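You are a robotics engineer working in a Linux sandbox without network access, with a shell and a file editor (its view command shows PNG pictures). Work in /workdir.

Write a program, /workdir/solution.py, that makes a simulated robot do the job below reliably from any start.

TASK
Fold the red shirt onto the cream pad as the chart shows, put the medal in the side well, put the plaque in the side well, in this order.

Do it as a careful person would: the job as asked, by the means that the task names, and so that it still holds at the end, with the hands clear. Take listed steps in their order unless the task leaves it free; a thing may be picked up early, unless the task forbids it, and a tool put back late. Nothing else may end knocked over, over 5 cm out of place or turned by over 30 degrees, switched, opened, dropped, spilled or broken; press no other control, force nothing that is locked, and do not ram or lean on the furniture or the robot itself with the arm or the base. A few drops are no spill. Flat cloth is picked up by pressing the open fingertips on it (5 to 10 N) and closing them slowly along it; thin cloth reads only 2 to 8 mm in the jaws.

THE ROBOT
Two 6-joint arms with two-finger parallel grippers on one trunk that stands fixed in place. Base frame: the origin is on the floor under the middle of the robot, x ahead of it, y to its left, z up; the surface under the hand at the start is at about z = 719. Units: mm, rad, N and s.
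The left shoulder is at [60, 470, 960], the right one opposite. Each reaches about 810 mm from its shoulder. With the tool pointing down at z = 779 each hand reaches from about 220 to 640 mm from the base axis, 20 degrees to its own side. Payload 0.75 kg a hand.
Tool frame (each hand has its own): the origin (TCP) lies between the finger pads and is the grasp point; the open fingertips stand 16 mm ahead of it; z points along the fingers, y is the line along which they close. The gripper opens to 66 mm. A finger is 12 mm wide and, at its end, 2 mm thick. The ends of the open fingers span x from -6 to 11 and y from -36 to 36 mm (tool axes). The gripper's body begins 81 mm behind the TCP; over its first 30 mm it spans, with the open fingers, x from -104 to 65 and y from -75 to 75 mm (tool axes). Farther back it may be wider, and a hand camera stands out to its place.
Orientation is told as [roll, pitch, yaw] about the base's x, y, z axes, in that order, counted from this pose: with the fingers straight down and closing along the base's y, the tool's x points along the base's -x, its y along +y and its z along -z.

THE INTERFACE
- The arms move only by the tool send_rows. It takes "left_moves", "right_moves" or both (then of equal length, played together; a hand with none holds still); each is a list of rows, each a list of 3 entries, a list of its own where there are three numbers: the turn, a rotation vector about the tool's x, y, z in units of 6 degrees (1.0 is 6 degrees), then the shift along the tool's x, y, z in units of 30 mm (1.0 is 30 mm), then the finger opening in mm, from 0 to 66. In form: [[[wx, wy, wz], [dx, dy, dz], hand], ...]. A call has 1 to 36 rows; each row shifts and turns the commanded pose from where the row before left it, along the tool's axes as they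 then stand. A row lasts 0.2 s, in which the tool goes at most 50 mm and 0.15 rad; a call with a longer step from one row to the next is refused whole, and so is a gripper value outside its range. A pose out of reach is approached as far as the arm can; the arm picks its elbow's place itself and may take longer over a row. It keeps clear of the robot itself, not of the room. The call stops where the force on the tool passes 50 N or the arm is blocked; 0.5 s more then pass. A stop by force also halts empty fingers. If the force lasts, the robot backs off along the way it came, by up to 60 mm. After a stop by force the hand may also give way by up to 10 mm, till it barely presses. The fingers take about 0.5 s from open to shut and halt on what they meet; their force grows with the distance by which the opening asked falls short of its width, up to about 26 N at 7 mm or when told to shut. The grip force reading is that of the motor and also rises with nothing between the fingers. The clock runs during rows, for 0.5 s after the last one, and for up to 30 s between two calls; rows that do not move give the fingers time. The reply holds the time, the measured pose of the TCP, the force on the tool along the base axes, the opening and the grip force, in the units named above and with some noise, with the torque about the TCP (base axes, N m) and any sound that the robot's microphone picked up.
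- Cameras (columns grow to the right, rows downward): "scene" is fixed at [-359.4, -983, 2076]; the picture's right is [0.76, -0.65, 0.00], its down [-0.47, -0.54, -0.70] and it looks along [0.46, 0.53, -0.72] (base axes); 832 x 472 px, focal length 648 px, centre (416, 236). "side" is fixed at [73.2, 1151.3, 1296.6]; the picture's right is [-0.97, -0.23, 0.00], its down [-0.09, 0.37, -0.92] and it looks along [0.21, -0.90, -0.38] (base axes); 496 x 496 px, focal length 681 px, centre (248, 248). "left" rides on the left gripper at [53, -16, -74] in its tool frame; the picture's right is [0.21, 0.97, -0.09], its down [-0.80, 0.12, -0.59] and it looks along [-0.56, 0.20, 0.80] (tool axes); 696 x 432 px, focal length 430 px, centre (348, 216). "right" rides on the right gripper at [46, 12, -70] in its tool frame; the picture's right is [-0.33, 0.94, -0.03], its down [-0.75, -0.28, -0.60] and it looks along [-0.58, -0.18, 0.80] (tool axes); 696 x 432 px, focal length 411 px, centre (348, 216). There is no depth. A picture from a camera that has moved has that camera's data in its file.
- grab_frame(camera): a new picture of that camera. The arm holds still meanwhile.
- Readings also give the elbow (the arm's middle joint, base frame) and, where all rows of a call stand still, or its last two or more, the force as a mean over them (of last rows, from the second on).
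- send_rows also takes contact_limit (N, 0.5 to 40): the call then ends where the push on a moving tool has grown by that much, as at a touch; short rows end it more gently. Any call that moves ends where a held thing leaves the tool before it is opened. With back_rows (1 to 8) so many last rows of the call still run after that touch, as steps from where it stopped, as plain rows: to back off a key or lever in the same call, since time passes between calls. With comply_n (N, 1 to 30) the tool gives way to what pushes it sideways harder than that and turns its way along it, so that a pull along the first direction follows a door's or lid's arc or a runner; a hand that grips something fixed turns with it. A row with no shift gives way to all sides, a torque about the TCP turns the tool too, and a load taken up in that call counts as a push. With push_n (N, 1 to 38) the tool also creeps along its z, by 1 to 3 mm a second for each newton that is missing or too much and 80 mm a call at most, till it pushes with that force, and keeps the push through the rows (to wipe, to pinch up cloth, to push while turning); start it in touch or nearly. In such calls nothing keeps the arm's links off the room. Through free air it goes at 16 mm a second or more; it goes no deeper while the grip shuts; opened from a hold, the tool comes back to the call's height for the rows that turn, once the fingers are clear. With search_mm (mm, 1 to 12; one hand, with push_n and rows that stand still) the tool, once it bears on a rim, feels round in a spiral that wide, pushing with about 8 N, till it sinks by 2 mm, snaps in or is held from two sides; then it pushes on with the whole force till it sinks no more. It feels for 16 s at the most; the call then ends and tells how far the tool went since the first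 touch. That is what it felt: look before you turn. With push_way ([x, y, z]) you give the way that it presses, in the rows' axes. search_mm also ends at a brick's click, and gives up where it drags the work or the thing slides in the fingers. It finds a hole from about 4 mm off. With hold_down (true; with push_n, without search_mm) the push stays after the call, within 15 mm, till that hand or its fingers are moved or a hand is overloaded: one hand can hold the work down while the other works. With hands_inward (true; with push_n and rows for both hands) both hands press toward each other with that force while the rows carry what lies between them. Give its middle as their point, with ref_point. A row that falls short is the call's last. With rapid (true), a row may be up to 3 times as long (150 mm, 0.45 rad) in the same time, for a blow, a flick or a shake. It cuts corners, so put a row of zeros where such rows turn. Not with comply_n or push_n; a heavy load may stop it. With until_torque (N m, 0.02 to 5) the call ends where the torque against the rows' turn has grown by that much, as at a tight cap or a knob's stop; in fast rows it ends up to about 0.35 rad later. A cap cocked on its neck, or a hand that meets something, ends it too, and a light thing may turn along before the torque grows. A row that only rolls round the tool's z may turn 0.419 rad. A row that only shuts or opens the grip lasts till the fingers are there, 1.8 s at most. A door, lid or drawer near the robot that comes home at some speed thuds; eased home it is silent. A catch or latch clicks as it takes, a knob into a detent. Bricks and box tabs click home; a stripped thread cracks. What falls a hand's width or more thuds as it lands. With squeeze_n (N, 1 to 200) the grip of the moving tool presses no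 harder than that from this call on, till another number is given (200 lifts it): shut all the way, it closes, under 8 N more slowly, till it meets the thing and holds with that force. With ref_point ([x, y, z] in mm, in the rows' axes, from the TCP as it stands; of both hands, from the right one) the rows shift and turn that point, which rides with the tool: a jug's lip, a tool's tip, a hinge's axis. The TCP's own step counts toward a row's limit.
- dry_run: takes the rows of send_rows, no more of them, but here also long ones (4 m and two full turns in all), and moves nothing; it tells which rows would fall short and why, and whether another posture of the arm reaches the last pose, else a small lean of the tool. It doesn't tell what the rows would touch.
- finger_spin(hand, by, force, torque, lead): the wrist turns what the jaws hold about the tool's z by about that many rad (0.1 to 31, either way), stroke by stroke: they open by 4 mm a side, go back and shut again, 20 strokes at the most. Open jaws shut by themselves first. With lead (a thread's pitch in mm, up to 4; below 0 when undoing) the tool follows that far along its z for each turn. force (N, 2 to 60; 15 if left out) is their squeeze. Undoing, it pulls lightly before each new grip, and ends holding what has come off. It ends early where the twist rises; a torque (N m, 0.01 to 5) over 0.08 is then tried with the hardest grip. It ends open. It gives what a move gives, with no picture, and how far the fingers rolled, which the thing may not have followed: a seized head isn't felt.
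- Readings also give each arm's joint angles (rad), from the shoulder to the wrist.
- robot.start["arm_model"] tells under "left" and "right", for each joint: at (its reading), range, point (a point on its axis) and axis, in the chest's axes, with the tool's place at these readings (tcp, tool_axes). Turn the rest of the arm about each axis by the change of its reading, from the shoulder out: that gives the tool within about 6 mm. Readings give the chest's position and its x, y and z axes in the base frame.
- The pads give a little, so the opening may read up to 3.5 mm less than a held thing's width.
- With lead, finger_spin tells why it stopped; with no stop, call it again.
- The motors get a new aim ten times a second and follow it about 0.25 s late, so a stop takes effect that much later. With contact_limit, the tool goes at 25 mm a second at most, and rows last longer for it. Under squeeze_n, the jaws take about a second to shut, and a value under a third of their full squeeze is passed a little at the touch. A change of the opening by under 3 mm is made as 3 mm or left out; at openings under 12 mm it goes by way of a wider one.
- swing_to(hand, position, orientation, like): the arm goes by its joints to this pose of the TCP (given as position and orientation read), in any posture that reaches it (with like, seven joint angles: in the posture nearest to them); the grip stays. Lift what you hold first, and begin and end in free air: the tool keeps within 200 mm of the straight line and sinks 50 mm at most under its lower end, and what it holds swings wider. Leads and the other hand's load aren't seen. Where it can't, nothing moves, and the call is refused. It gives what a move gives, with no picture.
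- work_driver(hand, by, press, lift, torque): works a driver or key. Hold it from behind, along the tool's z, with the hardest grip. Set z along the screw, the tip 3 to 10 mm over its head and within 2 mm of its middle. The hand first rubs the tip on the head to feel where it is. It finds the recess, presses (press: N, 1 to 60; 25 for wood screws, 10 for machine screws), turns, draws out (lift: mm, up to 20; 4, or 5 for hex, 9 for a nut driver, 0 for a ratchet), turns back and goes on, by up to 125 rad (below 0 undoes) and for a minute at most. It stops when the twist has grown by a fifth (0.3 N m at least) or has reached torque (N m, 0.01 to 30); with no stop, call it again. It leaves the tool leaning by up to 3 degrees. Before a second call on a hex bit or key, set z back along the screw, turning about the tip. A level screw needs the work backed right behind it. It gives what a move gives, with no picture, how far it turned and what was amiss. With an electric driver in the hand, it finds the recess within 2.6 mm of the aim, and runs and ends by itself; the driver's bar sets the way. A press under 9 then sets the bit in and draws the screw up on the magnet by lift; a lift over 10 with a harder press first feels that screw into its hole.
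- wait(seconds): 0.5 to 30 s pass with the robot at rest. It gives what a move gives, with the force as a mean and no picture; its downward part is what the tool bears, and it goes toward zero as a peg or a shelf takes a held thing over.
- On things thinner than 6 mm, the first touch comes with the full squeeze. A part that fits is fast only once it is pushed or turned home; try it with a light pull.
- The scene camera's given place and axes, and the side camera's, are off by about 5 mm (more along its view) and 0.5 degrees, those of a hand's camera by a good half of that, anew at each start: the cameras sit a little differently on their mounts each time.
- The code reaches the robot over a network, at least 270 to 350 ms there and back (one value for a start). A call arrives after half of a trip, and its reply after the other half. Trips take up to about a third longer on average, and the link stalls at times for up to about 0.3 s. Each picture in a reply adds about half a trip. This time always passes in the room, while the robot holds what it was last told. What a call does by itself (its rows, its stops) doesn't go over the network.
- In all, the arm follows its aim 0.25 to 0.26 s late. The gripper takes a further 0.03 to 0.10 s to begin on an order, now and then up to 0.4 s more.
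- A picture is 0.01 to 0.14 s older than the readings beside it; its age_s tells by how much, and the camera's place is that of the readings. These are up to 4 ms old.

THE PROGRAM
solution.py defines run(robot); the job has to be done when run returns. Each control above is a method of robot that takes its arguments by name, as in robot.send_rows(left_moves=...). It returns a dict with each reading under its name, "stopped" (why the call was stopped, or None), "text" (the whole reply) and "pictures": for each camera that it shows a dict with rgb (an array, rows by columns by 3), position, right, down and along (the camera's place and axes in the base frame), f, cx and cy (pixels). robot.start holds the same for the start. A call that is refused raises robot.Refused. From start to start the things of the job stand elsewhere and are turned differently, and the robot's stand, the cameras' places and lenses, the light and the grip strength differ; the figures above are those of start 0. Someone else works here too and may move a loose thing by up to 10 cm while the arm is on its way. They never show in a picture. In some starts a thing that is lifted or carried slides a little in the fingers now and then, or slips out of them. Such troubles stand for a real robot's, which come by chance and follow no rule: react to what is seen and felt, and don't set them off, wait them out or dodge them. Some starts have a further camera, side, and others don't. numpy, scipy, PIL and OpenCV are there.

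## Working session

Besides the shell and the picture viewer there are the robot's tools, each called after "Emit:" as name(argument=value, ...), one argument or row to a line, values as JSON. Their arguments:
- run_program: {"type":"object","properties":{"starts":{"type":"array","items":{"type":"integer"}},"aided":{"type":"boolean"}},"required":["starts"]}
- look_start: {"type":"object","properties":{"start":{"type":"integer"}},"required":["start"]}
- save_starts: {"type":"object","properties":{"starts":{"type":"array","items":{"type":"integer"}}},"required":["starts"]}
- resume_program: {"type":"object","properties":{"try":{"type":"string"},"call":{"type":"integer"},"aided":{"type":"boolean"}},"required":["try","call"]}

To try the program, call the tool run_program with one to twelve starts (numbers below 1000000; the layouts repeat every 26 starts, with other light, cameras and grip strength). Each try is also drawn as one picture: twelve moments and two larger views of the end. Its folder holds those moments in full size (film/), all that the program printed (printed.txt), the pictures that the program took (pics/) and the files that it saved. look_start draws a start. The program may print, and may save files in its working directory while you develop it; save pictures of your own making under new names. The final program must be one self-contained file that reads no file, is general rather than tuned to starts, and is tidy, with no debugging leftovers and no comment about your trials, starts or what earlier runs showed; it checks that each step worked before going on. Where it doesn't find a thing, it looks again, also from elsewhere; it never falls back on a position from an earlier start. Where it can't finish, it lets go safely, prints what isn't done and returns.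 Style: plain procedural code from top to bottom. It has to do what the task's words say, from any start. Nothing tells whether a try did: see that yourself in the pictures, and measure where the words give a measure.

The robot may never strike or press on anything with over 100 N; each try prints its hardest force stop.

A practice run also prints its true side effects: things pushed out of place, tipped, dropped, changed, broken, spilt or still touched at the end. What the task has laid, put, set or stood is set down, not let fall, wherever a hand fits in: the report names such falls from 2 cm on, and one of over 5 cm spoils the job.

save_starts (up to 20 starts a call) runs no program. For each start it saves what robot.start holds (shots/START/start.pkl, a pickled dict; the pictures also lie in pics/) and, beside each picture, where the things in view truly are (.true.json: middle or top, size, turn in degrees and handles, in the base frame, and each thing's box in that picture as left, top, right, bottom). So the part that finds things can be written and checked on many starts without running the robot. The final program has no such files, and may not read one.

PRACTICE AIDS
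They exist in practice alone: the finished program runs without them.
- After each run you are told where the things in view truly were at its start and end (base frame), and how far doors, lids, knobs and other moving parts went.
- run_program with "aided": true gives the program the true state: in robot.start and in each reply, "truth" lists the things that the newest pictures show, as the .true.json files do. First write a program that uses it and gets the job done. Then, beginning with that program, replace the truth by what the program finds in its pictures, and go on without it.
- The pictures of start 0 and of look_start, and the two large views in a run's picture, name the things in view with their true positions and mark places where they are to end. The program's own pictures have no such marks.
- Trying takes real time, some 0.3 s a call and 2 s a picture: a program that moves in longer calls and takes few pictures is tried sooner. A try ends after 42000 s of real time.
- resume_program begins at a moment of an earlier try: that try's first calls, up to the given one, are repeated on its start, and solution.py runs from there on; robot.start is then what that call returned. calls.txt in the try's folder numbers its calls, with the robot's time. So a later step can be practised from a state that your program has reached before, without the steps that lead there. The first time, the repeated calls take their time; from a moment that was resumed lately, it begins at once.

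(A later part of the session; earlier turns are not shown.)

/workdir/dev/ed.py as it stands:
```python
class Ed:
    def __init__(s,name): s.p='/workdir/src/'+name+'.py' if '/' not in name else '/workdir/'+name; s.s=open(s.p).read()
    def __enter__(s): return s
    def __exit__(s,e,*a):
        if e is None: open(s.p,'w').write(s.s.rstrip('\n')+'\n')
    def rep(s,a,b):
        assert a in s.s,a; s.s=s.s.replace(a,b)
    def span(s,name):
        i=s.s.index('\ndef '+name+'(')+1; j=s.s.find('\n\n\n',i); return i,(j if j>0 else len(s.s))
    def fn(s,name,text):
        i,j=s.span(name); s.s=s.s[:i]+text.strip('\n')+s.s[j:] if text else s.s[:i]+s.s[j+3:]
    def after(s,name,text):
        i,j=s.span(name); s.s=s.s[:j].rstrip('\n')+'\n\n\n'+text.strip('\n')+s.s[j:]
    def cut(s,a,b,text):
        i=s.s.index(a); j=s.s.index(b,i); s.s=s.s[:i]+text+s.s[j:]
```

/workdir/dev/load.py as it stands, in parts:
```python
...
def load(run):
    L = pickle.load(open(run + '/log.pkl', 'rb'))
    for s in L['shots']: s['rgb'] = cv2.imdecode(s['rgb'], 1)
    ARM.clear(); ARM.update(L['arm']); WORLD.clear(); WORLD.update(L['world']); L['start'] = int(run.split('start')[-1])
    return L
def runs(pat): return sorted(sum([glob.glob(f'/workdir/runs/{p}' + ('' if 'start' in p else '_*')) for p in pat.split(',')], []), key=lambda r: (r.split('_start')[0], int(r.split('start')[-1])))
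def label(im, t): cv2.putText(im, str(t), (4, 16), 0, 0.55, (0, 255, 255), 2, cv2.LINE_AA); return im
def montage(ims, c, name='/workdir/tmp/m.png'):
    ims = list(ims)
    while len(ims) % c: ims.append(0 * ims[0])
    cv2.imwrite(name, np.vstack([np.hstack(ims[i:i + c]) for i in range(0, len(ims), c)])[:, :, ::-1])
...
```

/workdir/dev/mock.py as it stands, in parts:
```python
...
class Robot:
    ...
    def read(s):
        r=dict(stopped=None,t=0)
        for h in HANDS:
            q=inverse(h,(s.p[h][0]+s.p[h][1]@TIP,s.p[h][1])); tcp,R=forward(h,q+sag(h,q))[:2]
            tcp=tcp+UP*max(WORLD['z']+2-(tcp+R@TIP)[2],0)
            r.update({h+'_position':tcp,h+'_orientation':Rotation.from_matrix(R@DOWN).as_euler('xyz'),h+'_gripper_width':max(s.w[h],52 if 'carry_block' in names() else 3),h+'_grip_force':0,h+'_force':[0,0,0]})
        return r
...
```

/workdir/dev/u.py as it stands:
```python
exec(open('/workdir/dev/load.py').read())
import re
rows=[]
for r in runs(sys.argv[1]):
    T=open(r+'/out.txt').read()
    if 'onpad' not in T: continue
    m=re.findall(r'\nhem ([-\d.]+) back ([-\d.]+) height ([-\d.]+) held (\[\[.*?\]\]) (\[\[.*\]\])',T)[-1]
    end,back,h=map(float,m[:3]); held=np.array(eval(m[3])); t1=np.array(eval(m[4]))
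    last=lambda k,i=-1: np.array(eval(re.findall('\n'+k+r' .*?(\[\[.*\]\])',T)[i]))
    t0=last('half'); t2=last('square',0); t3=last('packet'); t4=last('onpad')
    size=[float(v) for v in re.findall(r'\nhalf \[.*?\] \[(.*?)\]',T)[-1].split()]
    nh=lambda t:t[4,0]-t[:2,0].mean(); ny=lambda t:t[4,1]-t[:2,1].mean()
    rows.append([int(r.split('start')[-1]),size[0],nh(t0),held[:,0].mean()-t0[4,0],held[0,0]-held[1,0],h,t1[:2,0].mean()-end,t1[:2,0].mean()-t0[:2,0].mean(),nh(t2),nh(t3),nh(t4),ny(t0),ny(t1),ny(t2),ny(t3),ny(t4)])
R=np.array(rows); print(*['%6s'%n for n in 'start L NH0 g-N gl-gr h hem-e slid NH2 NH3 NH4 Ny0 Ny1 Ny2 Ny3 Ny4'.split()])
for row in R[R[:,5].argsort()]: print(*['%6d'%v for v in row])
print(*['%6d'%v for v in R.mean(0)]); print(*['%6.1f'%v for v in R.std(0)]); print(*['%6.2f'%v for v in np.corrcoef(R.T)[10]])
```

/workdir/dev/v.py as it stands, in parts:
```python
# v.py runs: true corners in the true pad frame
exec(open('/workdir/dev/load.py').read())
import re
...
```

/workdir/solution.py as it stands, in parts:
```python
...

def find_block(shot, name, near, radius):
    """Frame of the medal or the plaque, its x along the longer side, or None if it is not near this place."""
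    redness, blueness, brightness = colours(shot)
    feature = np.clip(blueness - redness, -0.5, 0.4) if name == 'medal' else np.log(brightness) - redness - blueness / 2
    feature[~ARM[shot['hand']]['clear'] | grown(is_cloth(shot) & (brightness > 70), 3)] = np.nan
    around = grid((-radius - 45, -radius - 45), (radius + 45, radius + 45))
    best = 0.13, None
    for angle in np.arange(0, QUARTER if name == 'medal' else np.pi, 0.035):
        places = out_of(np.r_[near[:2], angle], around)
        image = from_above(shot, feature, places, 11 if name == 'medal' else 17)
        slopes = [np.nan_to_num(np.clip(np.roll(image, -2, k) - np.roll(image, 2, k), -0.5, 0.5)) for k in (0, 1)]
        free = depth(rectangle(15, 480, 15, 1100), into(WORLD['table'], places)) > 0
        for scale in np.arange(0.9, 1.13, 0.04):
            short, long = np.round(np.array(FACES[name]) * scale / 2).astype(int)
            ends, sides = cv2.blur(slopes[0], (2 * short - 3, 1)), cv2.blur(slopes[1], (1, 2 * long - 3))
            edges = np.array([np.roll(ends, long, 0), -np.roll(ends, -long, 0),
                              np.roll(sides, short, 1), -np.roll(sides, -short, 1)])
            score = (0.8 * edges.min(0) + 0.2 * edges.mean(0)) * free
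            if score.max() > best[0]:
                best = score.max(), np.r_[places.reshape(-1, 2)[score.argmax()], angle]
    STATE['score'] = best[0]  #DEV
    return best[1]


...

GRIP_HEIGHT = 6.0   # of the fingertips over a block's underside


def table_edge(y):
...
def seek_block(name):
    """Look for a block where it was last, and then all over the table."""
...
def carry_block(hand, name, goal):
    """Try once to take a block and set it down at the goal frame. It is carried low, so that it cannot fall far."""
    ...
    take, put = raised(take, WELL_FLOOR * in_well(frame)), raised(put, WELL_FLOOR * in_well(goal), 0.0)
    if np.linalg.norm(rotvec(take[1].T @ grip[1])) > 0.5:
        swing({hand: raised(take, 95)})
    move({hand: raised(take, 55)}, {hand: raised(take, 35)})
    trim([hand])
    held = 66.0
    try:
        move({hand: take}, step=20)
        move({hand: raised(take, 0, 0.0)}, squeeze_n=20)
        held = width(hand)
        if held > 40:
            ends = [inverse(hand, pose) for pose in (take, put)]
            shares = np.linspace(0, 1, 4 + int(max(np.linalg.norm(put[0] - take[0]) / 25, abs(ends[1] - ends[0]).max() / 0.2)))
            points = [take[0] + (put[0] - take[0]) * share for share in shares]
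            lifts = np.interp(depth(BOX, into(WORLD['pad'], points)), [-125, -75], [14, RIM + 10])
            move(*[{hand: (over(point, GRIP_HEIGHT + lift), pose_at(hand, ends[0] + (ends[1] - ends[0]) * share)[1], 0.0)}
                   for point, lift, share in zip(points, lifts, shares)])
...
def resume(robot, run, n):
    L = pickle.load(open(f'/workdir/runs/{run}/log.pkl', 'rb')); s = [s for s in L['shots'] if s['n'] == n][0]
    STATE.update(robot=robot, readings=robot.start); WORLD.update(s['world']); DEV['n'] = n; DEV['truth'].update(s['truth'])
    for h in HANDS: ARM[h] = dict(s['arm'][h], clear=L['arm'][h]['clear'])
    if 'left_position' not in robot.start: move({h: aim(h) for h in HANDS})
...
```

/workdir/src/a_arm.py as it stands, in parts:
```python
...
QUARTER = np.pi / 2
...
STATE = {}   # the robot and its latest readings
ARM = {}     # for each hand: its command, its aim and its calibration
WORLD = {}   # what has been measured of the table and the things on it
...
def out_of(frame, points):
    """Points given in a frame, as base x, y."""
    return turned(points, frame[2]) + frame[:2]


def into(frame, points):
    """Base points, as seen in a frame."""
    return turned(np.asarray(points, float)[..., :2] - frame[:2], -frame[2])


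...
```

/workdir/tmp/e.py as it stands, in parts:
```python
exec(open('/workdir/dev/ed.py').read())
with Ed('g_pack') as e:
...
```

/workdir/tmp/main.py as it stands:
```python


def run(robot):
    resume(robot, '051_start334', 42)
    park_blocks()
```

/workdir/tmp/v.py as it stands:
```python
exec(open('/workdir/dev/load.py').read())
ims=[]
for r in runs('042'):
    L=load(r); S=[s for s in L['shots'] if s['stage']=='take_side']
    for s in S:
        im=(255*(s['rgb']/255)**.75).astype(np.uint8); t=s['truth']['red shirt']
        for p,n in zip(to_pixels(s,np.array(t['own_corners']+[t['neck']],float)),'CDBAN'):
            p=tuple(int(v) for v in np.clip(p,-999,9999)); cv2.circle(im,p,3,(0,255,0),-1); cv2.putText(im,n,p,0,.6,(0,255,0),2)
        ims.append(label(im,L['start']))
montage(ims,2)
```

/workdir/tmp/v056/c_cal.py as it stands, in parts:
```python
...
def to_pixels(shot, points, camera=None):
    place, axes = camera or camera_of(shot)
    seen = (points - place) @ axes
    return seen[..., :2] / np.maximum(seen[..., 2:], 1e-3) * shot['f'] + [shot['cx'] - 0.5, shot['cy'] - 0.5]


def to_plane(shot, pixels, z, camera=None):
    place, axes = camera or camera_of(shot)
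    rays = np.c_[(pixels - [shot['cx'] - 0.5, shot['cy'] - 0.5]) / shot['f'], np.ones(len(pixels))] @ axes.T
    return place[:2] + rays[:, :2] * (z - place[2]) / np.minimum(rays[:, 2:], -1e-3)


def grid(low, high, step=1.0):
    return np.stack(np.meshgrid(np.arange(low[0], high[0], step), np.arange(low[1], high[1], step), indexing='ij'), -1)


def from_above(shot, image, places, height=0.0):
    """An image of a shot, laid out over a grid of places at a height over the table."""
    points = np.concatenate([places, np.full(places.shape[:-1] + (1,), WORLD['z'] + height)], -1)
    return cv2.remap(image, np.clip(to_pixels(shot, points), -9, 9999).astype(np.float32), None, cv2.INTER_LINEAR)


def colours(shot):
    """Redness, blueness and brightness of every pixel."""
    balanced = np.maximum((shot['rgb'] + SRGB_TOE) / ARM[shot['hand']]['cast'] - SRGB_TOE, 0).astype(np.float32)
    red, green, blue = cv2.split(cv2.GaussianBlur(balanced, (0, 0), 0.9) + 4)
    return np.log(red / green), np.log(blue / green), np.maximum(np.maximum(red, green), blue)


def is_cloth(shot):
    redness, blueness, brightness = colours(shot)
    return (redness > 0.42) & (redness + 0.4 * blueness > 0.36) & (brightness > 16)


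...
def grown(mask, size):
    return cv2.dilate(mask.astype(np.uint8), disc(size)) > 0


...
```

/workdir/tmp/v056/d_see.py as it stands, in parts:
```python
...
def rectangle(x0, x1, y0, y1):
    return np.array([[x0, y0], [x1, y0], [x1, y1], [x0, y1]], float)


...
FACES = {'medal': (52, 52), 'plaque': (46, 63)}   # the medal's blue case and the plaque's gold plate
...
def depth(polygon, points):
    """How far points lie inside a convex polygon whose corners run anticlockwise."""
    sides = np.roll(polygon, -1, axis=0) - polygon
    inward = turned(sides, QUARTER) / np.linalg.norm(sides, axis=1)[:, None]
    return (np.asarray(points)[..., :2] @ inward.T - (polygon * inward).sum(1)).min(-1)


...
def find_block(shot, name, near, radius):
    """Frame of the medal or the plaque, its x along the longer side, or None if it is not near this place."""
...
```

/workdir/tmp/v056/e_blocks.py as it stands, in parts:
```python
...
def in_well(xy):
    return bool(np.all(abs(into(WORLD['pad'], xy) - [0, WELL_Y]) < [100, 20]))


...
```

```bash
cd /workdir && grep -n "park_blocks" runs/057_start416/out.txt | cut -c1-220; python3 - <<'EOF'
import pickle
L=pickle.load(open('/workdir/runs/057_start416/log.pkl','rb'))
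last=None
for i,s in enumerate(L['shots']):
    m=[(s['truth'].get(k) or {}).get('centre') for k in('medal','plaque')]
    if m!=last: print(i,s['n'],s['stage'],m)
    last=m
print(L['world'])
EOF
```

```text
22:#22 t40 r60 park_blocks/seek_block/look/swing | r [ 297 -322  330] e[-1  2  2] F[1 0 1] w66.1 | l [329 420 279] e[-1  0  1] F[2 0 0] w66.1 
23:#23 shot 14 right park_blocks/seek_block/look S [[286,-117,722],[342,-92,721],[366,-161,720],[302,21,721],[386,-65,721]] top 784
24:#24 t45 r65 park_blocks/carry_block/swing | r [ 229 -380  115] e[-1 -1 -1] F[ 1 -1  1] w66.1 | l [328 420 279] e[-2  0  1] F[ 2  0 -1] w66.1 
25:#25 shot 15 right park_blocks/carry_block S [[286,-117,722],[342,-92,721],[366,-161,720],[302,21,721],[386,-65,721]] top 784
26:#26 t47 r67 park_blocks/carry_block/swing | r [ 260 -350   99] e[-1 -1 -2] F[-2 -1  0] w66.1 
27:#27 t49 r68 park_blocks/carry_block/move | r [ 257 -351   40] e[-3 -2 -1] F[ 0 -2  1] w66.1 
28:#28 t50 r69 park_blocks/carry_block/move | r [ 256 -351    5] e[-5 -2 -1] F[-2 -1  1] w66.1 
29:#29 t52 r70 park_blocks/carry_block/move | r [ 257 -351    4] e[-4 -1 -2] F[-2 -1  1] w52.1 
30:#30 t55 r73 park_blocks/carry_block/move | r [ 271 -478   22] e[1 3 2] F[-1  0 -1] w52.1 
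31:#31 t56 r74 park_blocks/carry_block/move | r [ 270 -481    3] e[ 0 -1  0] F[-4  3 24] w52.1 
32:#32 t58 r76 park_blocks/carry_block/move | r [ 270 -482    3] e[ 0 -1  0] F[ 0  0 -1] w66.1 
33:#33 t59 r77 park_blocks/carry_block/move | r [ 272 -482  103] e[ 2 -1  0] F[-2  0 -1] w66.1 
34:#34 t62 r79 park_blocks/seek_block/look/swing | r [ 268 -483  324] e[-1 -1 -4] F[-1  0 -1] w66.1 
35:#35 shot 16 right park_blocks/seek_block/look S [[286,-117,722],[342,-92,721],[366,-161,720],[302,21,721],[386,-65,721]] top 784
36:#36 t65 r83 park_blocks/seek_block/look/swing | r [ 298 -326  327] e[-1  0 -1] F[-3 -2 -2] w66.1 
37:#37 shot 17 right park_blocks/seek_block/look S [[286,-117,722],[342,-92,721],[366,-161,720],[302,21,721],[386,-65,721]] top 784
38:#38 t70 r89 park_blocks/carry_block/swing | r [ 376 -309  116] e[-1 -1  0] F[0 0 1] w66.1 | l [328 420 279] e[-2  0  1] F[ 2 -2  0] w66.1 
39:#39 shot 18 right park_blocks/carry_block S [[286,-117,722],[342,-92,721],[366,-161,720],[302,21,721],[386,-65,721]] top 784
40:#40 t72 r92 park_blocks/carry_block/move | r [ 415 -307   38] e[-6 -2 -3] F[-3 -1  0] w66.1 
41:#41 t74 r93 park_blocks/carry_block/move | r [ 420 -305    6] e[-1  0  0] F[-2 -1  1] w66.1 
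42:#42 t75 r94 park_blocks/carry_block/move | r [ 421 -305    6] e[0 1 0] F[-2 -1  1] w51.4 
43:#43 t78 r99 park_blocks/carry_block/move | r [ 378 -494   24] e[4 2 4] F[ 2  0 -2] w51.4 
44:#44 t80 r102 park_blocks/carry_block/move | r [ 371 -495    1] e[0 0 0] F[-1  0  2] w0.0 {'heard': 'thud', 'stopped in row 2 (right hand)': 'the held thing left the tool; the commanded pose is now the measured one'}
45:#45 t82 r103 park_blocks/carry_block/move | r [ 371 -495    1] e[ 0 -1  0] F[0 0 0] w66.1 {'heard': 'thud'}
46:#46 t83 r104 park_blocks/carry_block/move | r [ 371 -494   99] e[-1  0 -1] F[ 0  0 -2] w66.1 
47:#47 t85 r106 park_blocks/seek_block/look/swing | r [ 371 -498  325] e[ 1 -3 -3] F[-4  1 -1] w66.1 
48:#48 shot 19 right park_blocks/seek_block/look S [[286,-117,722],[342,-92,721],[366,-161,720],[302,21,721],[386,-65,721]] top 784
0 2 survey [[260.0, -348.0, 728.0], [420.0, -305.0, 728.0]]
16 35 park_blocks/seek_block/look [[272.0, -482.0, 728.0], [420.0, -305.0, 728.0]]
19 48 park_blocks/seek_block/look [[-628.0, -75.0, 8.0], [315.0, -485.0, 728.0]]
{'z': np.float64(721.8530721255067), 'pad': array([ 4.44313280e+02,  4.39770429e+02, -7.96174470e-02]), 'table': array([ 1.29563575e+02, -5.12540933e+02, -1.45000000e-01]), 'medal': array([ 273.841462  , -481.92181675,    1.435     ]), 'plaque': array([ 317.56686586, -485.35240273,    2.555     ])}
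```

View /workdir/runs/057_start416/film.png

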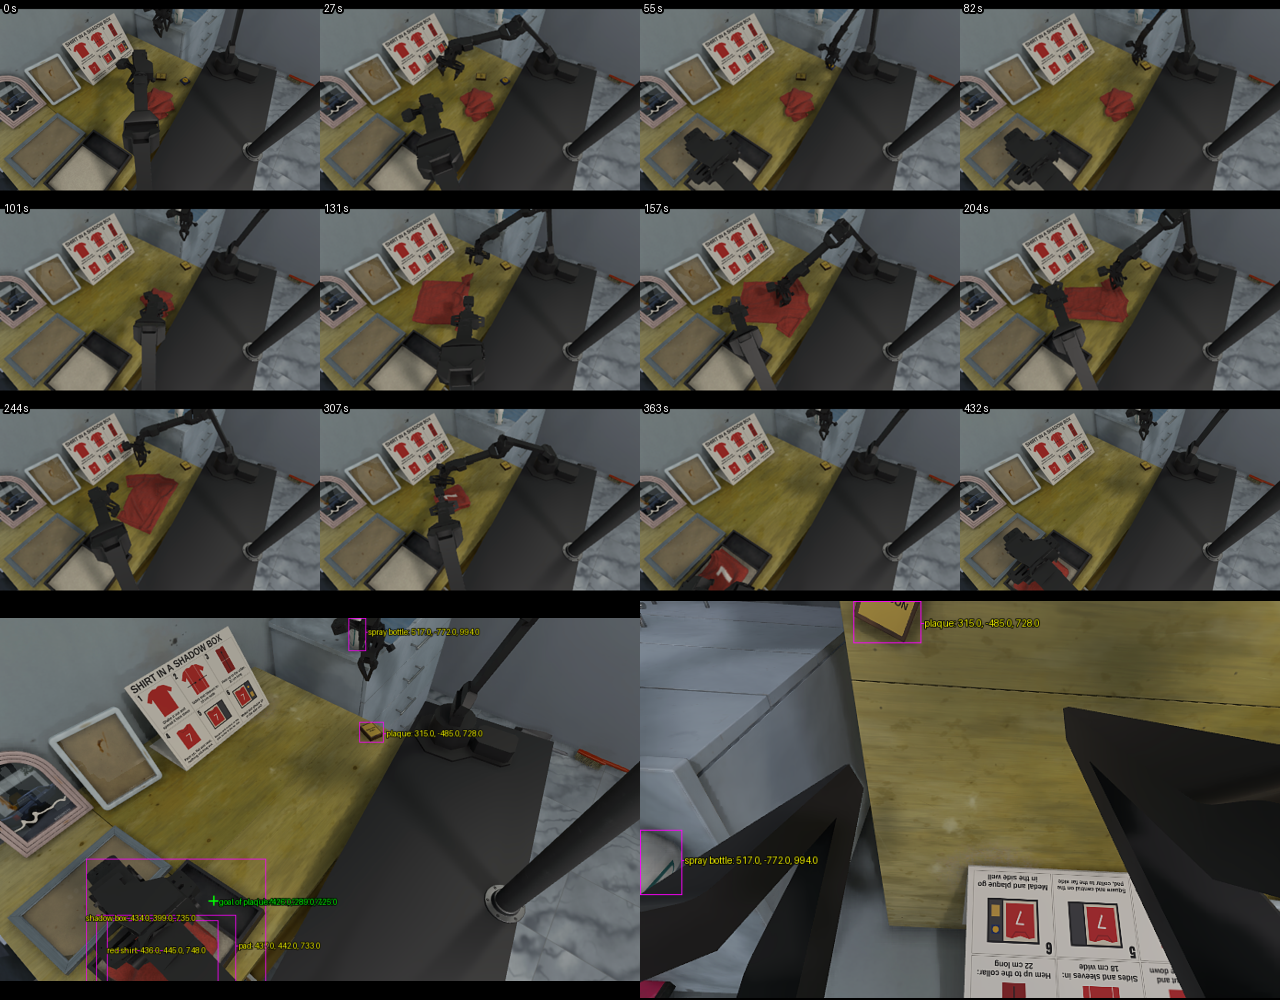

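```bash
cd /workdir && cat > dev/x.py <<'EOF'
# x.py runs: slips of blocks
exec(open('/workdir/dev/load.py').read())
import re,os
for r in runs(sys.argv[1]):
    if not os.path.exists(r+'/out.txt') or not os.path.exists(r+'/log.pkl'): continue
    T=open(r+'/out.txt').read().split('\n'); L=None
    for i,l in enumerate(T):
        if 'left the tool' in l and l.startswith('#') and 'block' in l:
            L=L or pickle.load(open(r+'/log.pkl','rb')); n=int(l.split()[0][1:])
            before=[s for s in L['shots'] if s['n']<n][-1]['truth']; after=([s for s in L['shots'] if s['n']>n]+[L])[0]['truth']
            P=lambda l:np.array([int(v) for v in re.search(r'\| [lr] \[(.*?)\]',l).group(1).split()]); t=lambda l:int(l.split()[1][1:])
            j=i-1
            while 'w66' not in T[j] and 'w65' not in T[j]: j-=1
            out=[]
            for k in('medal','plaque'):
                if k in before and k in after and np.linalg.norm(np.subtract(before[k]['centre'],after[k]['centre']))>1: out.append('%s %s->%s tilt %s'%(k,np.int_(before[k]['centre'][:2]),np.int_(after[k]['centre'][:2]),after[k]['tilt']))
            print(r[-12:],l.split()[3][:8],'call+%d'%(i-j),'dt',t(l)-t(T[j+1]),re.search(r'row \d+',l).group(0),'hand',P(l),*out,'thud' if 'thud' in l else '')
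EOF
python3 dev/x.py '0[0-5]*'
```

```text
/042_start20 park_blo call+4 dt 5 row 5 hand [ 270 -515   23] medal [ 351 -366]->[ 270 -510] tilt 0 
s/043_start7 park_blo call+2 dt 2 row 5 hand [ 259 -265   22] medal [ 244 -200]->[ 248 -225] tilt 0 
/046_start22 park_blo call+2 dt 3 row 5 hand [ 353 -475   20] plaque [ 333 -424]->[ 341 -435] tilt 0 
/047_start22 park_blo call+2 dt 2 row 5 hand [ 352 -475   20] plaque [ 333 -424]->[ 343 -436] tilt 0 
/048_start22 park_blo call+2 dt 3 row 9 hand [ 262 -481   20] medal [ 222 -353]->[ 257 -476] tilt 0 
049_start269 park_blo call+2 dt 3 row 7 hand [ 505 -410   20] plaque [ 561 -321]->[ 525 -374] tilt 0 
049_start269 put_in_w call+2 dt 2 row 8 hand [ 363 -325   17] medal [ 360 -456]->[ 345 -349] tilt 0 
049_start278 put_in_w call+2 dt 2 row 6 hand [ 366 -320   22] medal [ 367 -402]->[ 373 -368] tilt 0 
049_start278 put_in_w call+2 dt 4 row 12 hand [ 363 -138   21] medal [ 373 -368]->[ 370 -200] tilt 0 
055_start312 park_blo call+2 dt 3 row 7 hand [ 397 -415   23] plaque [ 420 -305]->[ 414 -366] tilt 0 
055_start312 put_in_w call+2 dt 5 row 17 hand [ 293 -140   19] medal [ 268 -480]->[ 287 -209] tilt 0 
055_start342 put_in_w call+2 dt 3 row 10 hand [353 174  35] medal [300   7]->[333 118] tilt 0 
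055_start342 put_in_w call+2 dt 4 row 9 hand [ 356 -311   21] plaque [ 387 -481]->[ 371 -366] tilt 0 
055_start347 put_in_w call+2 dt 2 row 5 hand [ 357 -378   21] medal [ 359 -458]->[ 359 -431] tilt 0 
055_start360 put_in_w call+2 dt 3 row 5 hand [ 372 -471   22] plaque [ 383 -538]->[ 391 -528] tilt 0 
055_start360 put_in_w call+2 dt 7 row 25 hand [301  -2  23] plaque [ 391 -528]->[324 -71] tilt 0 
055_start360 put_in_w call+3 dt 6 row 4 hand [387 174  25] plaque [324 -71]->[387 185] tilt 0 
055_start367 put_in_w call+2 dt 3 row 12 hand [ 292 -339   19] medal [ 293 -563]->[ 296 -407] tilt 0 
056_start365 put_in_w call+2 dt 4 row 15 hand [ 292 -150   20] medal [ 266 -439]->[ 279 -220] tilt 0 
056_start366 park_blo call+2 dt 4 row 7 hand [ 329 -346   22] plaque [ 283 -255]->[ 311 -300] tilt 0 
056_start366 park_blo call+2 dt 2 row 6 hand [ 346 -372   24] plaque [ 311 -300]->[ 324 -331] tilt 0 
056_start376 put_in_w call+2 dt 6 row 19 hand [301   1  22] medal [ 274 -372]->[300 -47] tilt 0 
056_start377 park_blo call+2 dt 2 row 5 hand [ 368 -363   23] medal [ 380 -294]->[ 378 -315] tilt 0 
056_start384 park_blo call+3 dt 5 row 1 hand [ 271 -517   21] medal [ 351 -366]->[ 263 -518] tilt 0 
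056_start384 put_in_w call+2 dt 4 row 16 hand [ 322 -190   20] medal [ 263 -518]->[ 304 -267] tilt 0 
056_start384 put_in_w call+2 dt 4 row 11 hand [341 -61  23] medal [ 304 -267]->[ 327 -136] tilt 0 
056_start384 put_in_w call+2 dt 5 row 18 hand [ 355 -177   19] plaque [ 361 -543]->[ 352 -256] tilt 0 
056_start393 put_in_w call+2 dt 2 row 5 hand [ 284 -487   21] medal [ 290 -564]->[ 297 -539] tilt 0 
056_start393 put_in_w call+2 dt 3 row 9 hand [326 130  47] plaque [312   4]->[321  90] tilt 0 
057_start416 park_blo call+3 dt 5 row 2 hand [ 371 -495    1] medal [ 272 -482]->[-628  -75] tilt 0 plaque [ 420 -305]->[ 315 -485] tilt 0 thud
057_start426 park_blo call+2 dt 3 row 8 hand [ 398 -332   24] medal [ 409 -233]->[ 399 -298] tilt 0 
057_start428 put_in_w call+2 dt 3 row 8 hand [ 352 -267   18] plaque [ 381 -393]->[ 367 -324] tilt 0 
057_start436 put_in_w call+2 dt 3 row 10 hand [ 299 -319   20] medal [ 259 -519]->[ 281 -396] tilt 0 
```

```bash
cd /workdir && grep -n "put_in_well" runs/057_start440/out.txt | cut -c1-120 | tail -32; sed -n 40,47p runs/057_start416/calls.txt | cut -c1-400
```

```text
251:#223 shot 65 left put_in_well/seek_block/look S [[674,479,745],[666,425,741],[596,501,740],[566,411,747],[652,426,74
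252:#224 t427 r1909 put_in_well/see_box/look/swing | l [552 326 380] e[ 2  1 -1] F[5 1 2] w66.1 
253:#225 shot 66 left put_in_well/see_box/look S [[674,479,745],[666,425,741],[596,501,740],[566,411,747],[652,426,743]]
254:#226 t428 r1911 put_in_well/see_box/look/swing | l [561 479 380] e[ 3  0 -1] F[-5 -1 -3] w66.1 
255:#227 shot 67 left put_in_well/see_box/look S [[674,479,745],[666,425,741],[596,501,740],[566,411,747],[652,426,743]]
256:#228 t433 r1916 put_in_well/carry_block/swing | l [369  43 113] e[-3 -1 -3] F[ 1 -2  2] w66.1 | r [ 330 -420  288] e
257:#229 shot 68 left put_in_well/carry_block S [[674,479,745],[666,425,741],[596,501,740],[566,411,747],[652,426,743]] 
258:#230 t436 r1918 put_in_well/carry_block/move | l [386   2  40] e[-1  2 -1] F[0 0 0] w66.1 
259:#231 t437 r1919 put_in_well/carry_block/move | l [388  -1   6] e[ 1 -1  0] F[0 2 1] w66.1 
260:#232 t439 r1921 put_in_well/carry_block/move | l [388  -2   5] e[ 1 -2 -1] F[-1  3  3] w47.1 
261:#233 t444 r1926 put_in_well/carry_block/move | l [615 301  48] e[1 0 0] F[-6  2  0] w47.1 
262:#234 t445 r1928 put_in_well/carry_block/move | l [615 301  12] e[2 1 3] F[-6  2  4] w47.1 
263:#235 t446 r1929 put_in_well/carry_block/move | l [615 300  11] e[ 2 -1  2] F[-6  1  1] w55.1 
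264:#236 t448 r1931 put_in_well/carry_block/move | l [614 301 108] e[ 1  0 -1] F[ 0  1 -2] w55.1 
265:#237 t450 r1932 put_in_well/seek_block/look/swing | l [617 310 330] e[ 0 -1 -1] F[ 4 -3  1] w66.1 
266:#238 shot 69 left put_in_well/seek_block/look S [[674,479,745],[666,425,741],[596,501,740],[566,411,747],[652,426,74
267:#239 t455 r1937 put_in_well/seek_block/look/swing | r [ 436 -289  327] e[ 1 -2  0] F[-3 -1 -2] w66.1 | l [333 418 28
268:#240 shot 70 right put_in_well/seek_block/look S [[674,479,745],[666,425,741],[596,501,740],[566,411,747],[652,426,7
269:#241 t458 r1942 put_in_well/seek_block/look/swing | r [ 554 -310  326] e[ 1 -3 -2] F[-5  0 -2] w66.1 
270:#242 shot 71 right put_in_well/seek_block/look S [[674,479,745],[666,425,741],[596,501,740],[566,411,747],[652,426,7
271:#243 t463 r1948 put_in_well/seek_block/look/swing | r [ 381 -399  329] e[2 0 2] F[2 0 0] w66.1 
272:#244 shot 72 right put_in_well/seek_block/look S [[674,479,745],[666,425,741],[596,501,740],[566,411,747],[652,426,7
273:#245 t468 r1953 put_in_well/seek_block/look/swing | r [ 577 -431  327] e[0 1 0] F[-6  1 -2] w66.1 
274:#246 shot 73 right put_in_well/seek_block/look S [[674,479,745],[666,425,741],[596,501,740],[566,411,747],[652,426,7
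275:#247 t472 r1958 put_in_well/seek_block/look/swing | r [ 432 -116  328] e[-3  3  0] F[ 0  1 -1] w66.1 
276:#248 shot 74 right put_in_well/seek_block/look S [[674,479,745],[666,425,741],[596,501,740],[566,411,747],[652,426,7
277:#249 t475 r1962 put_in_well/seek_block/look/swing | r [ 593 -135  327] e[0 0 0] F[0 0 2] w66.1 
278:#250 shot 75 right put_in_well/seek_block/look S [[674,479,745],[666,425,741],[596,501,740],[566,411,747],[652,426,7
279:#251 t480 r1968 put_in_well/seek_block/look/swing | l [489  87 328] e[-1 -2 -3] F[-5  2 -2] w66.1 | r [ 331 -421  28
280:#252 shot 76 left put_in_well/seek_block/look S [[674,479,745],[666,425,741],[596,501,740],[566,411,747],[652,426,74
283:    put_in_well('medal', 50)
285:  File "solution.py", line 936, in put_in_well
40 72.3 s send_rows
41 73.6 s send_rows
42 75.3 s send_rows
43 78.4 s send_rows
44 80.1 s send_rows
45 81.5 s send_rows
46 82.9 s send_rows
47 85.2 s send_rows
```

```bash
cd /workdir && cat > dev/y.py <<'EOF'
# y.py runs: score of blocks seen in the well
exec(open('/workdir/dev/load.py').read())
import os
ims=[]
for r in runs(sys.argv[1]):
    if not os.path.exists(r+'/log.pkl'): continue
    L=load(r); out=[]
    for s in L['shots']:
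        if s['stage']!='put_in_well/seek_block/look': continue
        WORLD.update(s['world'])
        for k in ('plaque','medal'):
            t=s['truth'].get(k)
            if t and in_well(t['centre']) and np.linalg.norm(s['position'][:2]-t['centre'][:2])<200 and s['hand']=='left':
                f=find_block(s,k,WORLD[k],40); out.append('%s %.2f'%(k,STATE['score']))
                if k=='medal':
                    p=to_pixels(s,np.array(t['centre'])).astype(int); im=np.pad(s['rgb'],((200,200),(200,200),(0,0)))[p[1]+140:p[1]+260,p[0]+140:p[0]+260]
                    ims.append((STATE['score'],label(cv2.resize((255*(im/255)**.6).astype(np.uint8),(240,240),interpolation=cv2.INTER_CUBIC),'%d %.2f'%(L['start'],STATE['score']))))
                break
    print(L['start'],*out)
ims.sort(key=lambda a:a[0]); montage([a[1] for a in ims[:8]+ims[-2:]],5)
EOF
python3 dev/y.py '05[567]'
```

```text
312 medal 0.16 plaque 0.50
341 medal 0.22 plaque 0.50
342 medal 0.20 plaque 0.50
344 medal 0.22 plaque 0.50
347 medal 0.23 plaque 0.50
349 medal 0.20 plaque 0.50
355 medal 0.21 plaque 0.50
358 medal 0.21 plaque 0.50
359 medal 0.18 plaque 0.50
360 medal 0.19 plaque 0.50
362 medal 0.14 plaque 0.50
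367 medal 0.23 plaque 0.50
365 medal 0.21 plaque 0.50
366 medal 0.16 plaque 0.50
369 medal 0.20 plaque 0.50
371 medal 0.19 plaque 0.50
374 medal 0.18 plaque 0.50
376 medal 0.17 plaque 0.50
377 medal 0.21 plaque 0.50
378 medal 0.19 plaque 0.50
380 medal 0.23 plaque 0.50
384 medal 0.21 plaque 0.50
388 medal 0.19 plaque 0.50
393 medal 0.22 medal 0.22 medal 0.22 plaque 0.50
416
419 medal 0.20 plaque 0.50
421 medal 0.20 plaque 0.50
422 medal 0.19 plaque 0.50
425 medal 0.19 plaque 0.50
426 medal 0.16 plaque 0.50
428 medal 0.18 plaque 0.50
430 medal 0.20 plaque 0.50
432 medal 0.19 plaque 0.50
436 medal 0.19 plaque 0.50
438 medal 0.19 plaque 0.50
440 medal 0.13
```

View /workdir/tmp/m.png

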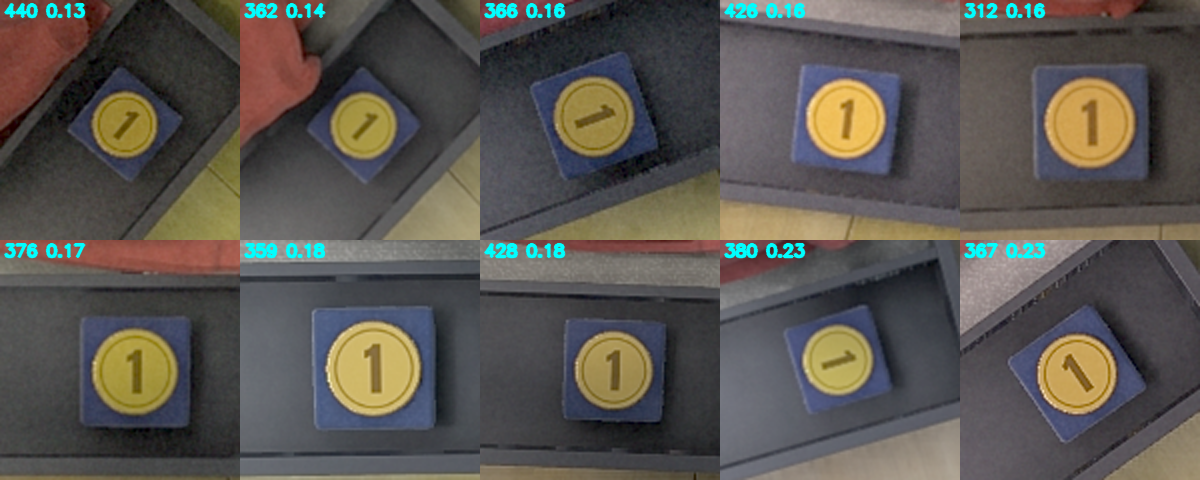

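```bash
cd /workdir && nproc && cat > dev/y2.py <<'EOF'
exec(open('/workdir/dev/load.py').read())
import os
from multiprocessing import Pool
def maps(shot, near, radius):
    redness, blueness, brightness = colours(shot)
    feature = np.clip(blueness - redness, -0.5, 0.4)
    feature[~ARM[shot['hand']]['clear'] | grown(is_cloth(shot) & (brightness > 70), 3)] = np.nan
    around = grid((-radius - 45, -radius - 45), (radius + 45, radius + 45))
    for angle in np.arange(0, QUARTER, 0.07):
        places = out_of(np.r_[near[:2], angle], around)
        image = from_above(shot, feature, places, 11)
        slopes = [np.nan_to_num(np.clip(np.roll(image, -2, k) - np.roll(image, 2, k), -0.5, 0.5)) for k in (0, 1)]
        free = depth(rectangle(15, 480, 15, 1100), into(WORLD['table'], places)) > 0
        im=np.nan_to_num(image); blue=cv2.blur(im,(5,5))
        gold=np.minimum(np.min([np.roll(blue,c,(0,1)) for c in itertools.product((-20,20),repeat=2)],0),-cv2.blur(im,(19,19)))
        for scale in np.arange(0.9, 1.13, 0.04):
            short, long = np.round(np.array(FACES['medal']) * scale / 2).astype(int)
            ends, sides = cv2.blur(slopes[0], (2 * short - 3, 1)), cv2.blur(slopes[1], (1, 2 * long - 3))
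            edges = np.array([np.roll(ends, long, 0), -np.roll(ends, -long, 0), np.roll(sides, short, 1), -np.roll(sides, -short, 1)])
            yield places,(0.8 * edges.min(0) + 0.2 * edges.mean(0)) * free, gold*free
def job(r):
    cv2.setNumThreads(1)
    L=load(r); out=[]
    for i,s in enumerate(L['shots']):
        if 'block' not in s['stage'] or 'medal' not in s['truth']: continue
        WORLD.update(s['world']); t=np.array(s['truth']['medal']['centre']); near=to_plane(s,np.array([[s['cx'],s['cy']-50]]),WORLD['z'])[0]
        tp=(-1,0,0); fp=(-1,0,0); fo=0
        for P,sc,g in maps(s,near,150 if 'seek' in s['stage'] else 60):
            d=np.linalg.norm(P-t[:2],axis=-1); tot=sc+0.4*np.maximum(g,0)
            for m,k in((d<14,0),(d>40,1)):
                if not m.any(): continue
                j=tot[m].argmax(); v=(tot[m][j],sc[m][j],g[m][j])
                if k: fp=max(fp,v); fo=max(fo,sc[m].max())
                else: tp=max(tp,v)
        out.append([L['start'],i,in_well(t),np.linalg.norm(near-t[:2]),*tp,*fp,fo])
    return out
R=np.array(sum(Pool(4).map(job,runs(sys.argv[1])),[])); np.save('/workdir/tmp/y2.npy',R)
np.set_printoptions(precision=2)
A=R[R[:,3]<35]; print(A[A[:,4].argsort()[:10]]); print(R[R[:,7].argsort()[-8:]]); print(R[:,10].max(),len(R))
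EOF
time python3 dev/y2.py '05[567]'
```

```text
2
[[440.    69.     1.     5.02   0.25   0.09   0.4    0.09   0.05   0.1    0.09]
 [362.    67.     1.     2.84   0.3    0.14   0.4    0.08   0.08  -0.48   0.08]
 [366.    75.     1.     5.37   0.32   0.16   0.4    0.09   0.09  -0.5    0.09]
 [426.    70.     1.     4.08   0.32   0.16   0.4    0.11   0.04   0.18   0.08]
 [312.    73.     1.    13.02   0.32   0.16   0.4    0.09   0.02   0.18   0.08]
 [376.    71.     1.    12.37   0.32   0.16   0.4    0.08   0.08  -0.5    0.08]
 [371.    65.     1.     6.37   0.33   0.17   0.4    0.08   0.08  -0.41   0.08]
 [428.    70.     1.     4.21   0.34   0.18   0.4    0.08   0.08  -0.5    0.08]
 [359.    67.     1.    11.6    0.34   0.18   0.4    0.08   0.08  -0.47   0.08]
 [438.    70.     1.     7.15   0.34   0.18   0.4    0.1    0.03   0.17   0.08]]
[[374.    70.     0.    35.18   0.63   0.47   0.4    0.13   0.13  -0.5    0.13]
 [428.    21.     0.    99.88   0.66   0.5    0.4    0.13   0.04   0.22   0.05]
 [347.    78.     1.    94.95   0.37   0.21   0.4    0.13   0.13  -0.45   0.13]
 [440.    19.     0.   102.1    0.64   0.49   0.37   0.14   0.07   0.17   0.07]
 [376.    66.     0.    35.46   0.64   0.48   0.4    0.15   0.15  -0.43   0.15]
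 [430.    64.     0.    39.89   0.65   0.49   0.4    0.15   0.15   0.     0.15]
 [367.    19.     0.    93.77   0.61   0.45   0.4    0.15   0.07   0.19   0.07]
 [438.    77.     1.   101.02   0.34   0.18   0.4    0.18   0.18  -0.5    0.18]]
0.17981141805648804 642
real	6m4.330s
user	11m21.894s
sys	0m29.405s
```

```bash
cd /workdir && cat dev/build.sh dev/build2.sh; python3 - <<'EOF'
exec(open('dev/ed.py').read())
with Ed('d_see') as e:
    e.rep("def find_block(", '''def gold_on_blue(blueness):
    """For each place of a map, how clearly it is the middle of a gold disc between four blue corners."""
    blueness = np.nan_to_num(blueness)
    corners = [np.roll(cv2.blur(blueness, (5, 5)), corner, (0, 1)) for corner in itertools.product((-20, 20), repeat=2)]
    return np.min(corners + [-cv2.blur(blueness, (19, 19))], axis=0)


def find_block(''')
    e.rep("        for scale in np.arange(0.9, 1.13, 0.04):\n", "        emblem = 0.4 * gold_on_blue(image) - 0.05 if name == 'medal' else 0\n        for scale in np.arange(0.9, 1.13, 0.04):\n")
    e.rep("(0.8 * edges.min(0) + 0.2 * edges.mean(0)) * free", "(0.8 * edges.min(0) + 0.2 * edges.mean(0) + emblem) * free")
with Ed('e_blocks') as e:
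    e.rep("GRIP_HEIGHT = 6.0   # of the fingertips over a block's underside\n", "GRIP_HEIGHT = 6.0   # of the fingertips over a block's underside\nSQUEEZE = 6.0       # in N; the blocks are light\n")
    e.rep("squeeze_n=20)", "squeeze_n=SQUEEZE)")
EOF
cat > tmp/t1.py <<'EOF'
def run0(robot):
    resume(robot,'057_start416',37)
    WORLD['plaque']=np.array([420.,-305,np.radians(114+90-180)])
    L = pickle.load(open('/workdir/runs/057_start416/log.pkl', 'rb')); WORLD['plaque']=L['shots'][18]['world']['plaque']
    table=WORLD['table']; first = max(55, (270 - out_of(table, [0, 52])[0]) / np.cos(table[2]))
    carry_block('right','plaque',np.r_[out_of(table, [first + 105, 52]), table[2]])
    print(seek_block('plaque'),seek_block('medal'))
EOF
sh dev/build.sh; cat tmp/t1.py >> solution.py
```

```text
cd /workdir; cat $(ls src/*.py | grep -v z_run) ${1:-src/z_run.py} dev/hooks.py > solution.py; python3 -m py_compile solution.py && python3 -m pyflakes solution.py 2>/dev/null; wc -l solution.py
cd /workdir; grep -v "^        put_in_well" src/z_run.py > tmp/main.py; cat tmp/variants.py >> tmp/main.py; sh dev/build.sh tmp/main.py
1496 solution.py
```

Emit:
resume_program(
  try="057_start416",
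  call=37,
  aided=true,
)

```text
start 416: the program ran to its end; ended at 90 s after 13 calls; force stops 0; side effects: none; picture: runs/058_start416/film.png
truly, at the start (base frame, mm): red shirt middle [338.0, -97.0, 741.0], its own corners (two of the hem, then the upper outer ends) [[286.0, -117.0, 722.0], [342.0, -92.0, 721.0], [366.0, -161.0, 720.0], [302.0, 21.0, 721.0]], the middle of its top edge [386.0, -65.0, 721.0], 22% lying open; medal middle [260.0, -348.0, 728.0], turned -116.0 degrees; side well top [426.0, 289.0, 725.0], turned -94.0 degrees; plaque middle [420.0, -305.0, 728.0], turned 114.0 degrees; spray bottle middle [517.0, -772.0, 994.0], turned -54.0 degrees
truly, at the end (base frame, mm): red shirt middle [338.0, -97.0, 741.0], its own corners (two of the hem, then the upper outer ends) [[286.0, -117.0, 722.0], [342.0, -92.0, 721.0], [366.0, -161.0, 720.0], [302.0, 21.0, 721.0]], the middle of its top edge [386.0, -65.0, 721.0], 22% lying open; medal middle [272.0, -482.0, 728.0], turned -97.0 degrees; side well top [426.0, 289.0, 725.0], turned -94.0 degrees; plaque middle [373.0, -494.0, 728.0], turned 83.0 degrees; pad middle [437.0, 442.0, 733.0]; shadow box middle [434.0, 399.0, 735.0], turned -94.0 degrees; spray bottle middle [517.0, -772.0, 994.0], turned -54.0 degrees
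[ 375.59 -493.99    3.01] [ 274.83 -482.06    1.44]
```

```bash
cd /workdir && cut -c1-200 runs/058_start416/out.txt; tail -14 runs/058_start416/calls.txt
```

```text
#38 t68 r44 carry_block/swing | r [ 376 -309  115] e[ 0 -1 -1] F[0 0 1] w66.1 | l [329 420 279] e[-1  0  1] F[ 2 -1  0] w66.1 
#39 shot 0 right carry_block S [[286,-117,722],[342,-92,721],[366,-161,720],[302,21,721],[386,-65,721]] top 784
#40 t70 r46 carry_block/move | r [ 415 -308   38] e[-6 -1 -3] F[-2 -1  0] w66.1 
#41 t72 r47 carry_block/move | r [ 420 -307    6] e[-1 -1  0] F[-3  0  2] w66.1 
#42 t74 r48 carry_block/move | r [ 422 -306    5] e[ 1  0 -1] F[0 0 1] w52.1 
#43 t77 r51 carry_block/move | r [ 379 -495   24] e[5 1 4] F[ 2  0 -2] w52.1 
#44 t78 r53 carry_block/move | r [ 373 -495    4] e[0 1 1] F[-1  1 10] w52.5 
#45 t80 r54 carry_block/move | r [ 374 -495    3] e[0 1 0] F[0 0 0] w66.1 
#46 t82 r55 carry_block/move | r [ 374 -495  101] e[ 0  0 -2] F[ 1 -1 -1] w66.1 
#47 t84 r57 seek_block/look/swing | r [ 373 -499  325] e[ 0 -3 -3] F[-3  1 -1] w66.1 
#48 shot 1 right seek_block/look S [[286,-117,722],[342,-92,721],[366,-161,720],[302,21,721],[386,-65,721]] top 784
#49 t89 r63 seek_block/look/swing | r [ 273 -481  329] e[0 1 1] F[2 0 2] w66.1 
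#50 shot 2 right seek_block/look S [[286,-117,722],[342,-92,721],[366,-161,720],[302,21,721],[386,-65,721]] top 784
37 65.6 s grab_frame
38 68.0 s send_rows
39 68.3 s grab_frame
40 70.5 s send_rows
41 71.7 s send_rows
42 73.8 s send_rows
43 76.8 s send_rows
44 78.1 s send_rows
45 80.2 s send_rows
46 81.7 s send_rows
47 83.9 s send_rows
48 84.5 s grab_frame
49 88.8 s send_rows
50 89.2 s grab_frame
```

```bash
cd /workdir && sh dev/build.sh; python3 dev/v.py 057; python3 dev/u.py 057;  python3 dev/r.py 057 300 4
```

```text
1496 solution.py
start   FLx   FLy   NLx   NLy   NRx   NRy   FRx   FRy aSide aFold    cx    cy    Nx    Ny    Hx    Hy    hx    hy    sx    sy    pk   pad
  438    95    55   -97    82  -116   -82    76  -105    -7    -6   -16    -7    89     0    89   -12   -85    79     3  -297    -8    -5
  440   106    70   -94    86  -106   -80    99  -104    -5    -3    -5    -9    83   -29   100    -2   -75    77  -148  -417     1    -3
  422    96    67  -106    80  -102   -76    93   -95    -4     1    -8     3    95    -2    94    -7   -87    71     2  -529    -9     3
  436   107    80  -108    80  -112   -79    95  -103    -3    -1   -18     0    68    13    99    14   -88    77   -60  -349    -6   -11
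  425    82    87  -108    90  -106   -80    88   -96    -2     0    -9     4    98   -18    88     5   -90    75   -84  -379     6     3
  416    94    82   -99    87   -86   -81   105   -94    -2     4    -1     3   101     0    98    -4   -82    84    -2  -398    -3    -4
  428   114    74  -103    84  -107   -76   107   -86    -2    -1   -13     0    72    11   105     8   -93    78   -38  -429     3   -10
  426   108    70  -101    82   -96   -85    99   -88    -2     1    -8     2    85     2   100     5   -89    73  -173  -535     6    20
  430   100    83  -104    83   -99   -82   116   -96    -1     1    -9     0    79    -3   103    13   -88    73     6  -398   -10     2
  432   112    74  -107    80   -91   -87    99   -90    -1     5    -4     0    87    28   101    -1   -88    75   -37  -458     5    -5
  421    92    93   -97    88   -97   -84    97   -92     0     0    -5     2    94   -10    93    18   -82    80   -20  -428     6   -13
  419    80    98  -107    78  -101   -78    95   -77     3     2    -7     0    96    13    81    17   -90    66    11  -287   -15    -2
  428    99    78  -103    84  -102   -81    98   -94    -3     0    -9     0    88     0    96     5   -87    76   -45  -409    -2    -2
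  7.4  10.5  11.4   4.7   3.6   8.1   3.2   9.4   7.8   2.6   3.1   4.7   4.1   9.8  15.0   6.8   9.7   4.6   4.5  59.1  73.9   7.6   8.5
-0.62 -0.32  0.85 -0.39 -0.21  0.48 -0.11  0.38  0.85  1.00  0.64  0.37  0.55  0.18  0.39 -0.26  0.76 -0.39 -0.45  0.20  0.09 -0.05 -0.01
-0.80 -0.28  0.51 -0.55  0.12  0.52 -0.03  0.25  0.54  0.55  0.74  0.28  1.00  0.36  0.23 -0.08  0.35 -0.55 -0.19  0.18 -0.39  0.18  0.26
 start      L    NH0    g-N  gl-gr      h  hem-e   slid    NH2    NH3    NH4    Ny0    Ny1    Ny2    Ny3    Ny4
   416    416   -413     18     18     85     15   -123      8      7      2    -14    -21    -15    -21      4
   422    427   -429     21     22     85     22   -166      5      4      0    -18    -29    -32    -32      4
   425    422   -420     15     19     85     19   -142     14     15     10    -35    -54    -57    -58    -23
   438    424   -428     12      7     85     19    -88     10      9      0     -5     -9    -19    -22     11
   432    412   -414     17     -8     85     16   -130     -2     -4    -14      4     17      3      3     30
   440    419   -415     16     20     87     21   -159     -8     -8    -16    -30    -40    -51    -52    -27
   421    424   -419     22     14     87     12   -141     -2      0      0     -7    -30    -49    -52    -28
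   426    420   -421     22     20     89     18   -149    -30    -11    -15    -19    -16    -35    -34     -3
   419    426   -413      5     -6     89      4   -104     23     21     14     11    -10    -26    -25     -4
   436    424   -423     22      8     94     17   -117    -18    -19    -31     -7      0    -20    -26      0
   430    416   -420     14     19     95     39   -114    -30    -33    -25    -21    -29    -38    -43    -17
   428    425   -421     14     12    111     27   -140    -23    -26    -33     -8     -7    -16    -21      2
   427    421   -419     16     12     90     19   -131     -4     -3     -8    -12    -19    -29    -32     -4
   7.4    4.4    5.0    4.8    9.7    7.2    7.9   21.8   17.1   15.8   15.2   12.8   18.4   16.9   16.6   16.6
 -0.56   0.24   0.14  -0.31  -0.10  -0.70  -0.60   0.10   0.88   0.95   1.00   0.06  -0.37  -0.26  -0.19  -0.12
 416 hull 218x199 c(  8, -1) a  5 fill 0.85 | med 200x181 c(  1,  3) a  5 out(far,l,near,r) [15  3  2 14] | vs target [12 14 -3  2] | N [91 -9] top 31
 419 hull 222x180 c( -5,  1) a  4 fill 0.89 | med 210x169 c( -9,  2) a  4 out(far,l,near,r) [9 5 3 5] | vs target [-1  9 11 -6] | N [110   7] top 37
 421 hull 220x191 c( -5,  1) a  0 fill 0.91 | med 205x183 c( -5,  0) a  3 out(far,l,near,r) [9 1 3 7] | vs target [-5  7  5  4] | N [100 -15] top 35
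 422 hull 214x204 c( -4,  0) a  5 fill 0.81 | med 206x168 c( -6,  0) a  2 out(far,l,near,r) [ 7 17  4 15] | vs target [-3 13  6  5] | N [96 -8] top 48
 425 hull 232x188 c( -2,  1) a  0 fill 0.87 | med 211x175 c( -7,  4) a  0 out(far,l,near,r) [16  3  5  8] | vs target [4 5 8 3] | N [100 -15] top 30
 426 hull 224x181 c( -2,  5) a  0 fill 0.90 | med 211x172 c( -2,  3) a  0 out(far,l,near,r) [7 6 5 2] | vs target [ 0  6  4 -5] | N [88  0] top 34
 428 hull 233x181 c( -4,  3) a -4 fill 0.91 | med 224x168 c( -3,  0) a -4 out(far,l,near,r) [ 3 10  5  2] | vs target [7 1 7 0] | N [66 20] top 34
 430 hull 228x188 c(  6, -5) a  1 fill 0.90 | med 220x174 c(  7,  0) a  0 out(far,l,near,r) [ 3  3  5 10] | vs target [11  0 -1  8] | N [81 -6] top 31
 432 hull 226x199 c(  4, -2) a  6 fill 0.85 | med 207x183 c(  0,  0) a  1 out(far,l,near,r) [ 9 10  8  5] | vs target [ 2 14  4  6] | N [89 27] top 40
 436 hull 230x186 c( -9,  4) a -5 fill 0.86 | med 217x165 c( -7,  0) a -1 out(far,l,near,r) [ 8  9  5 13] | vs target [ 2  1 10  9] | N [78 10] top 34
 438 hull 224x183 c(-10, -8) a -5 fill 0.90 | med 213x172 c(-12, -5) a -6 out(far,l,near,r) [8 3 4 7] | vs target [-10  -1  13  18] | N [99 19] top 31
 440 hull 221x187 c(  0, -9) a -4 fill 0.92 | med 216x177 c(  1, -8) a -5 out(far,l,near,r) [3 4 4 5] | vs target [ 1  1  2 19] | N [82 -8] top 34
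```

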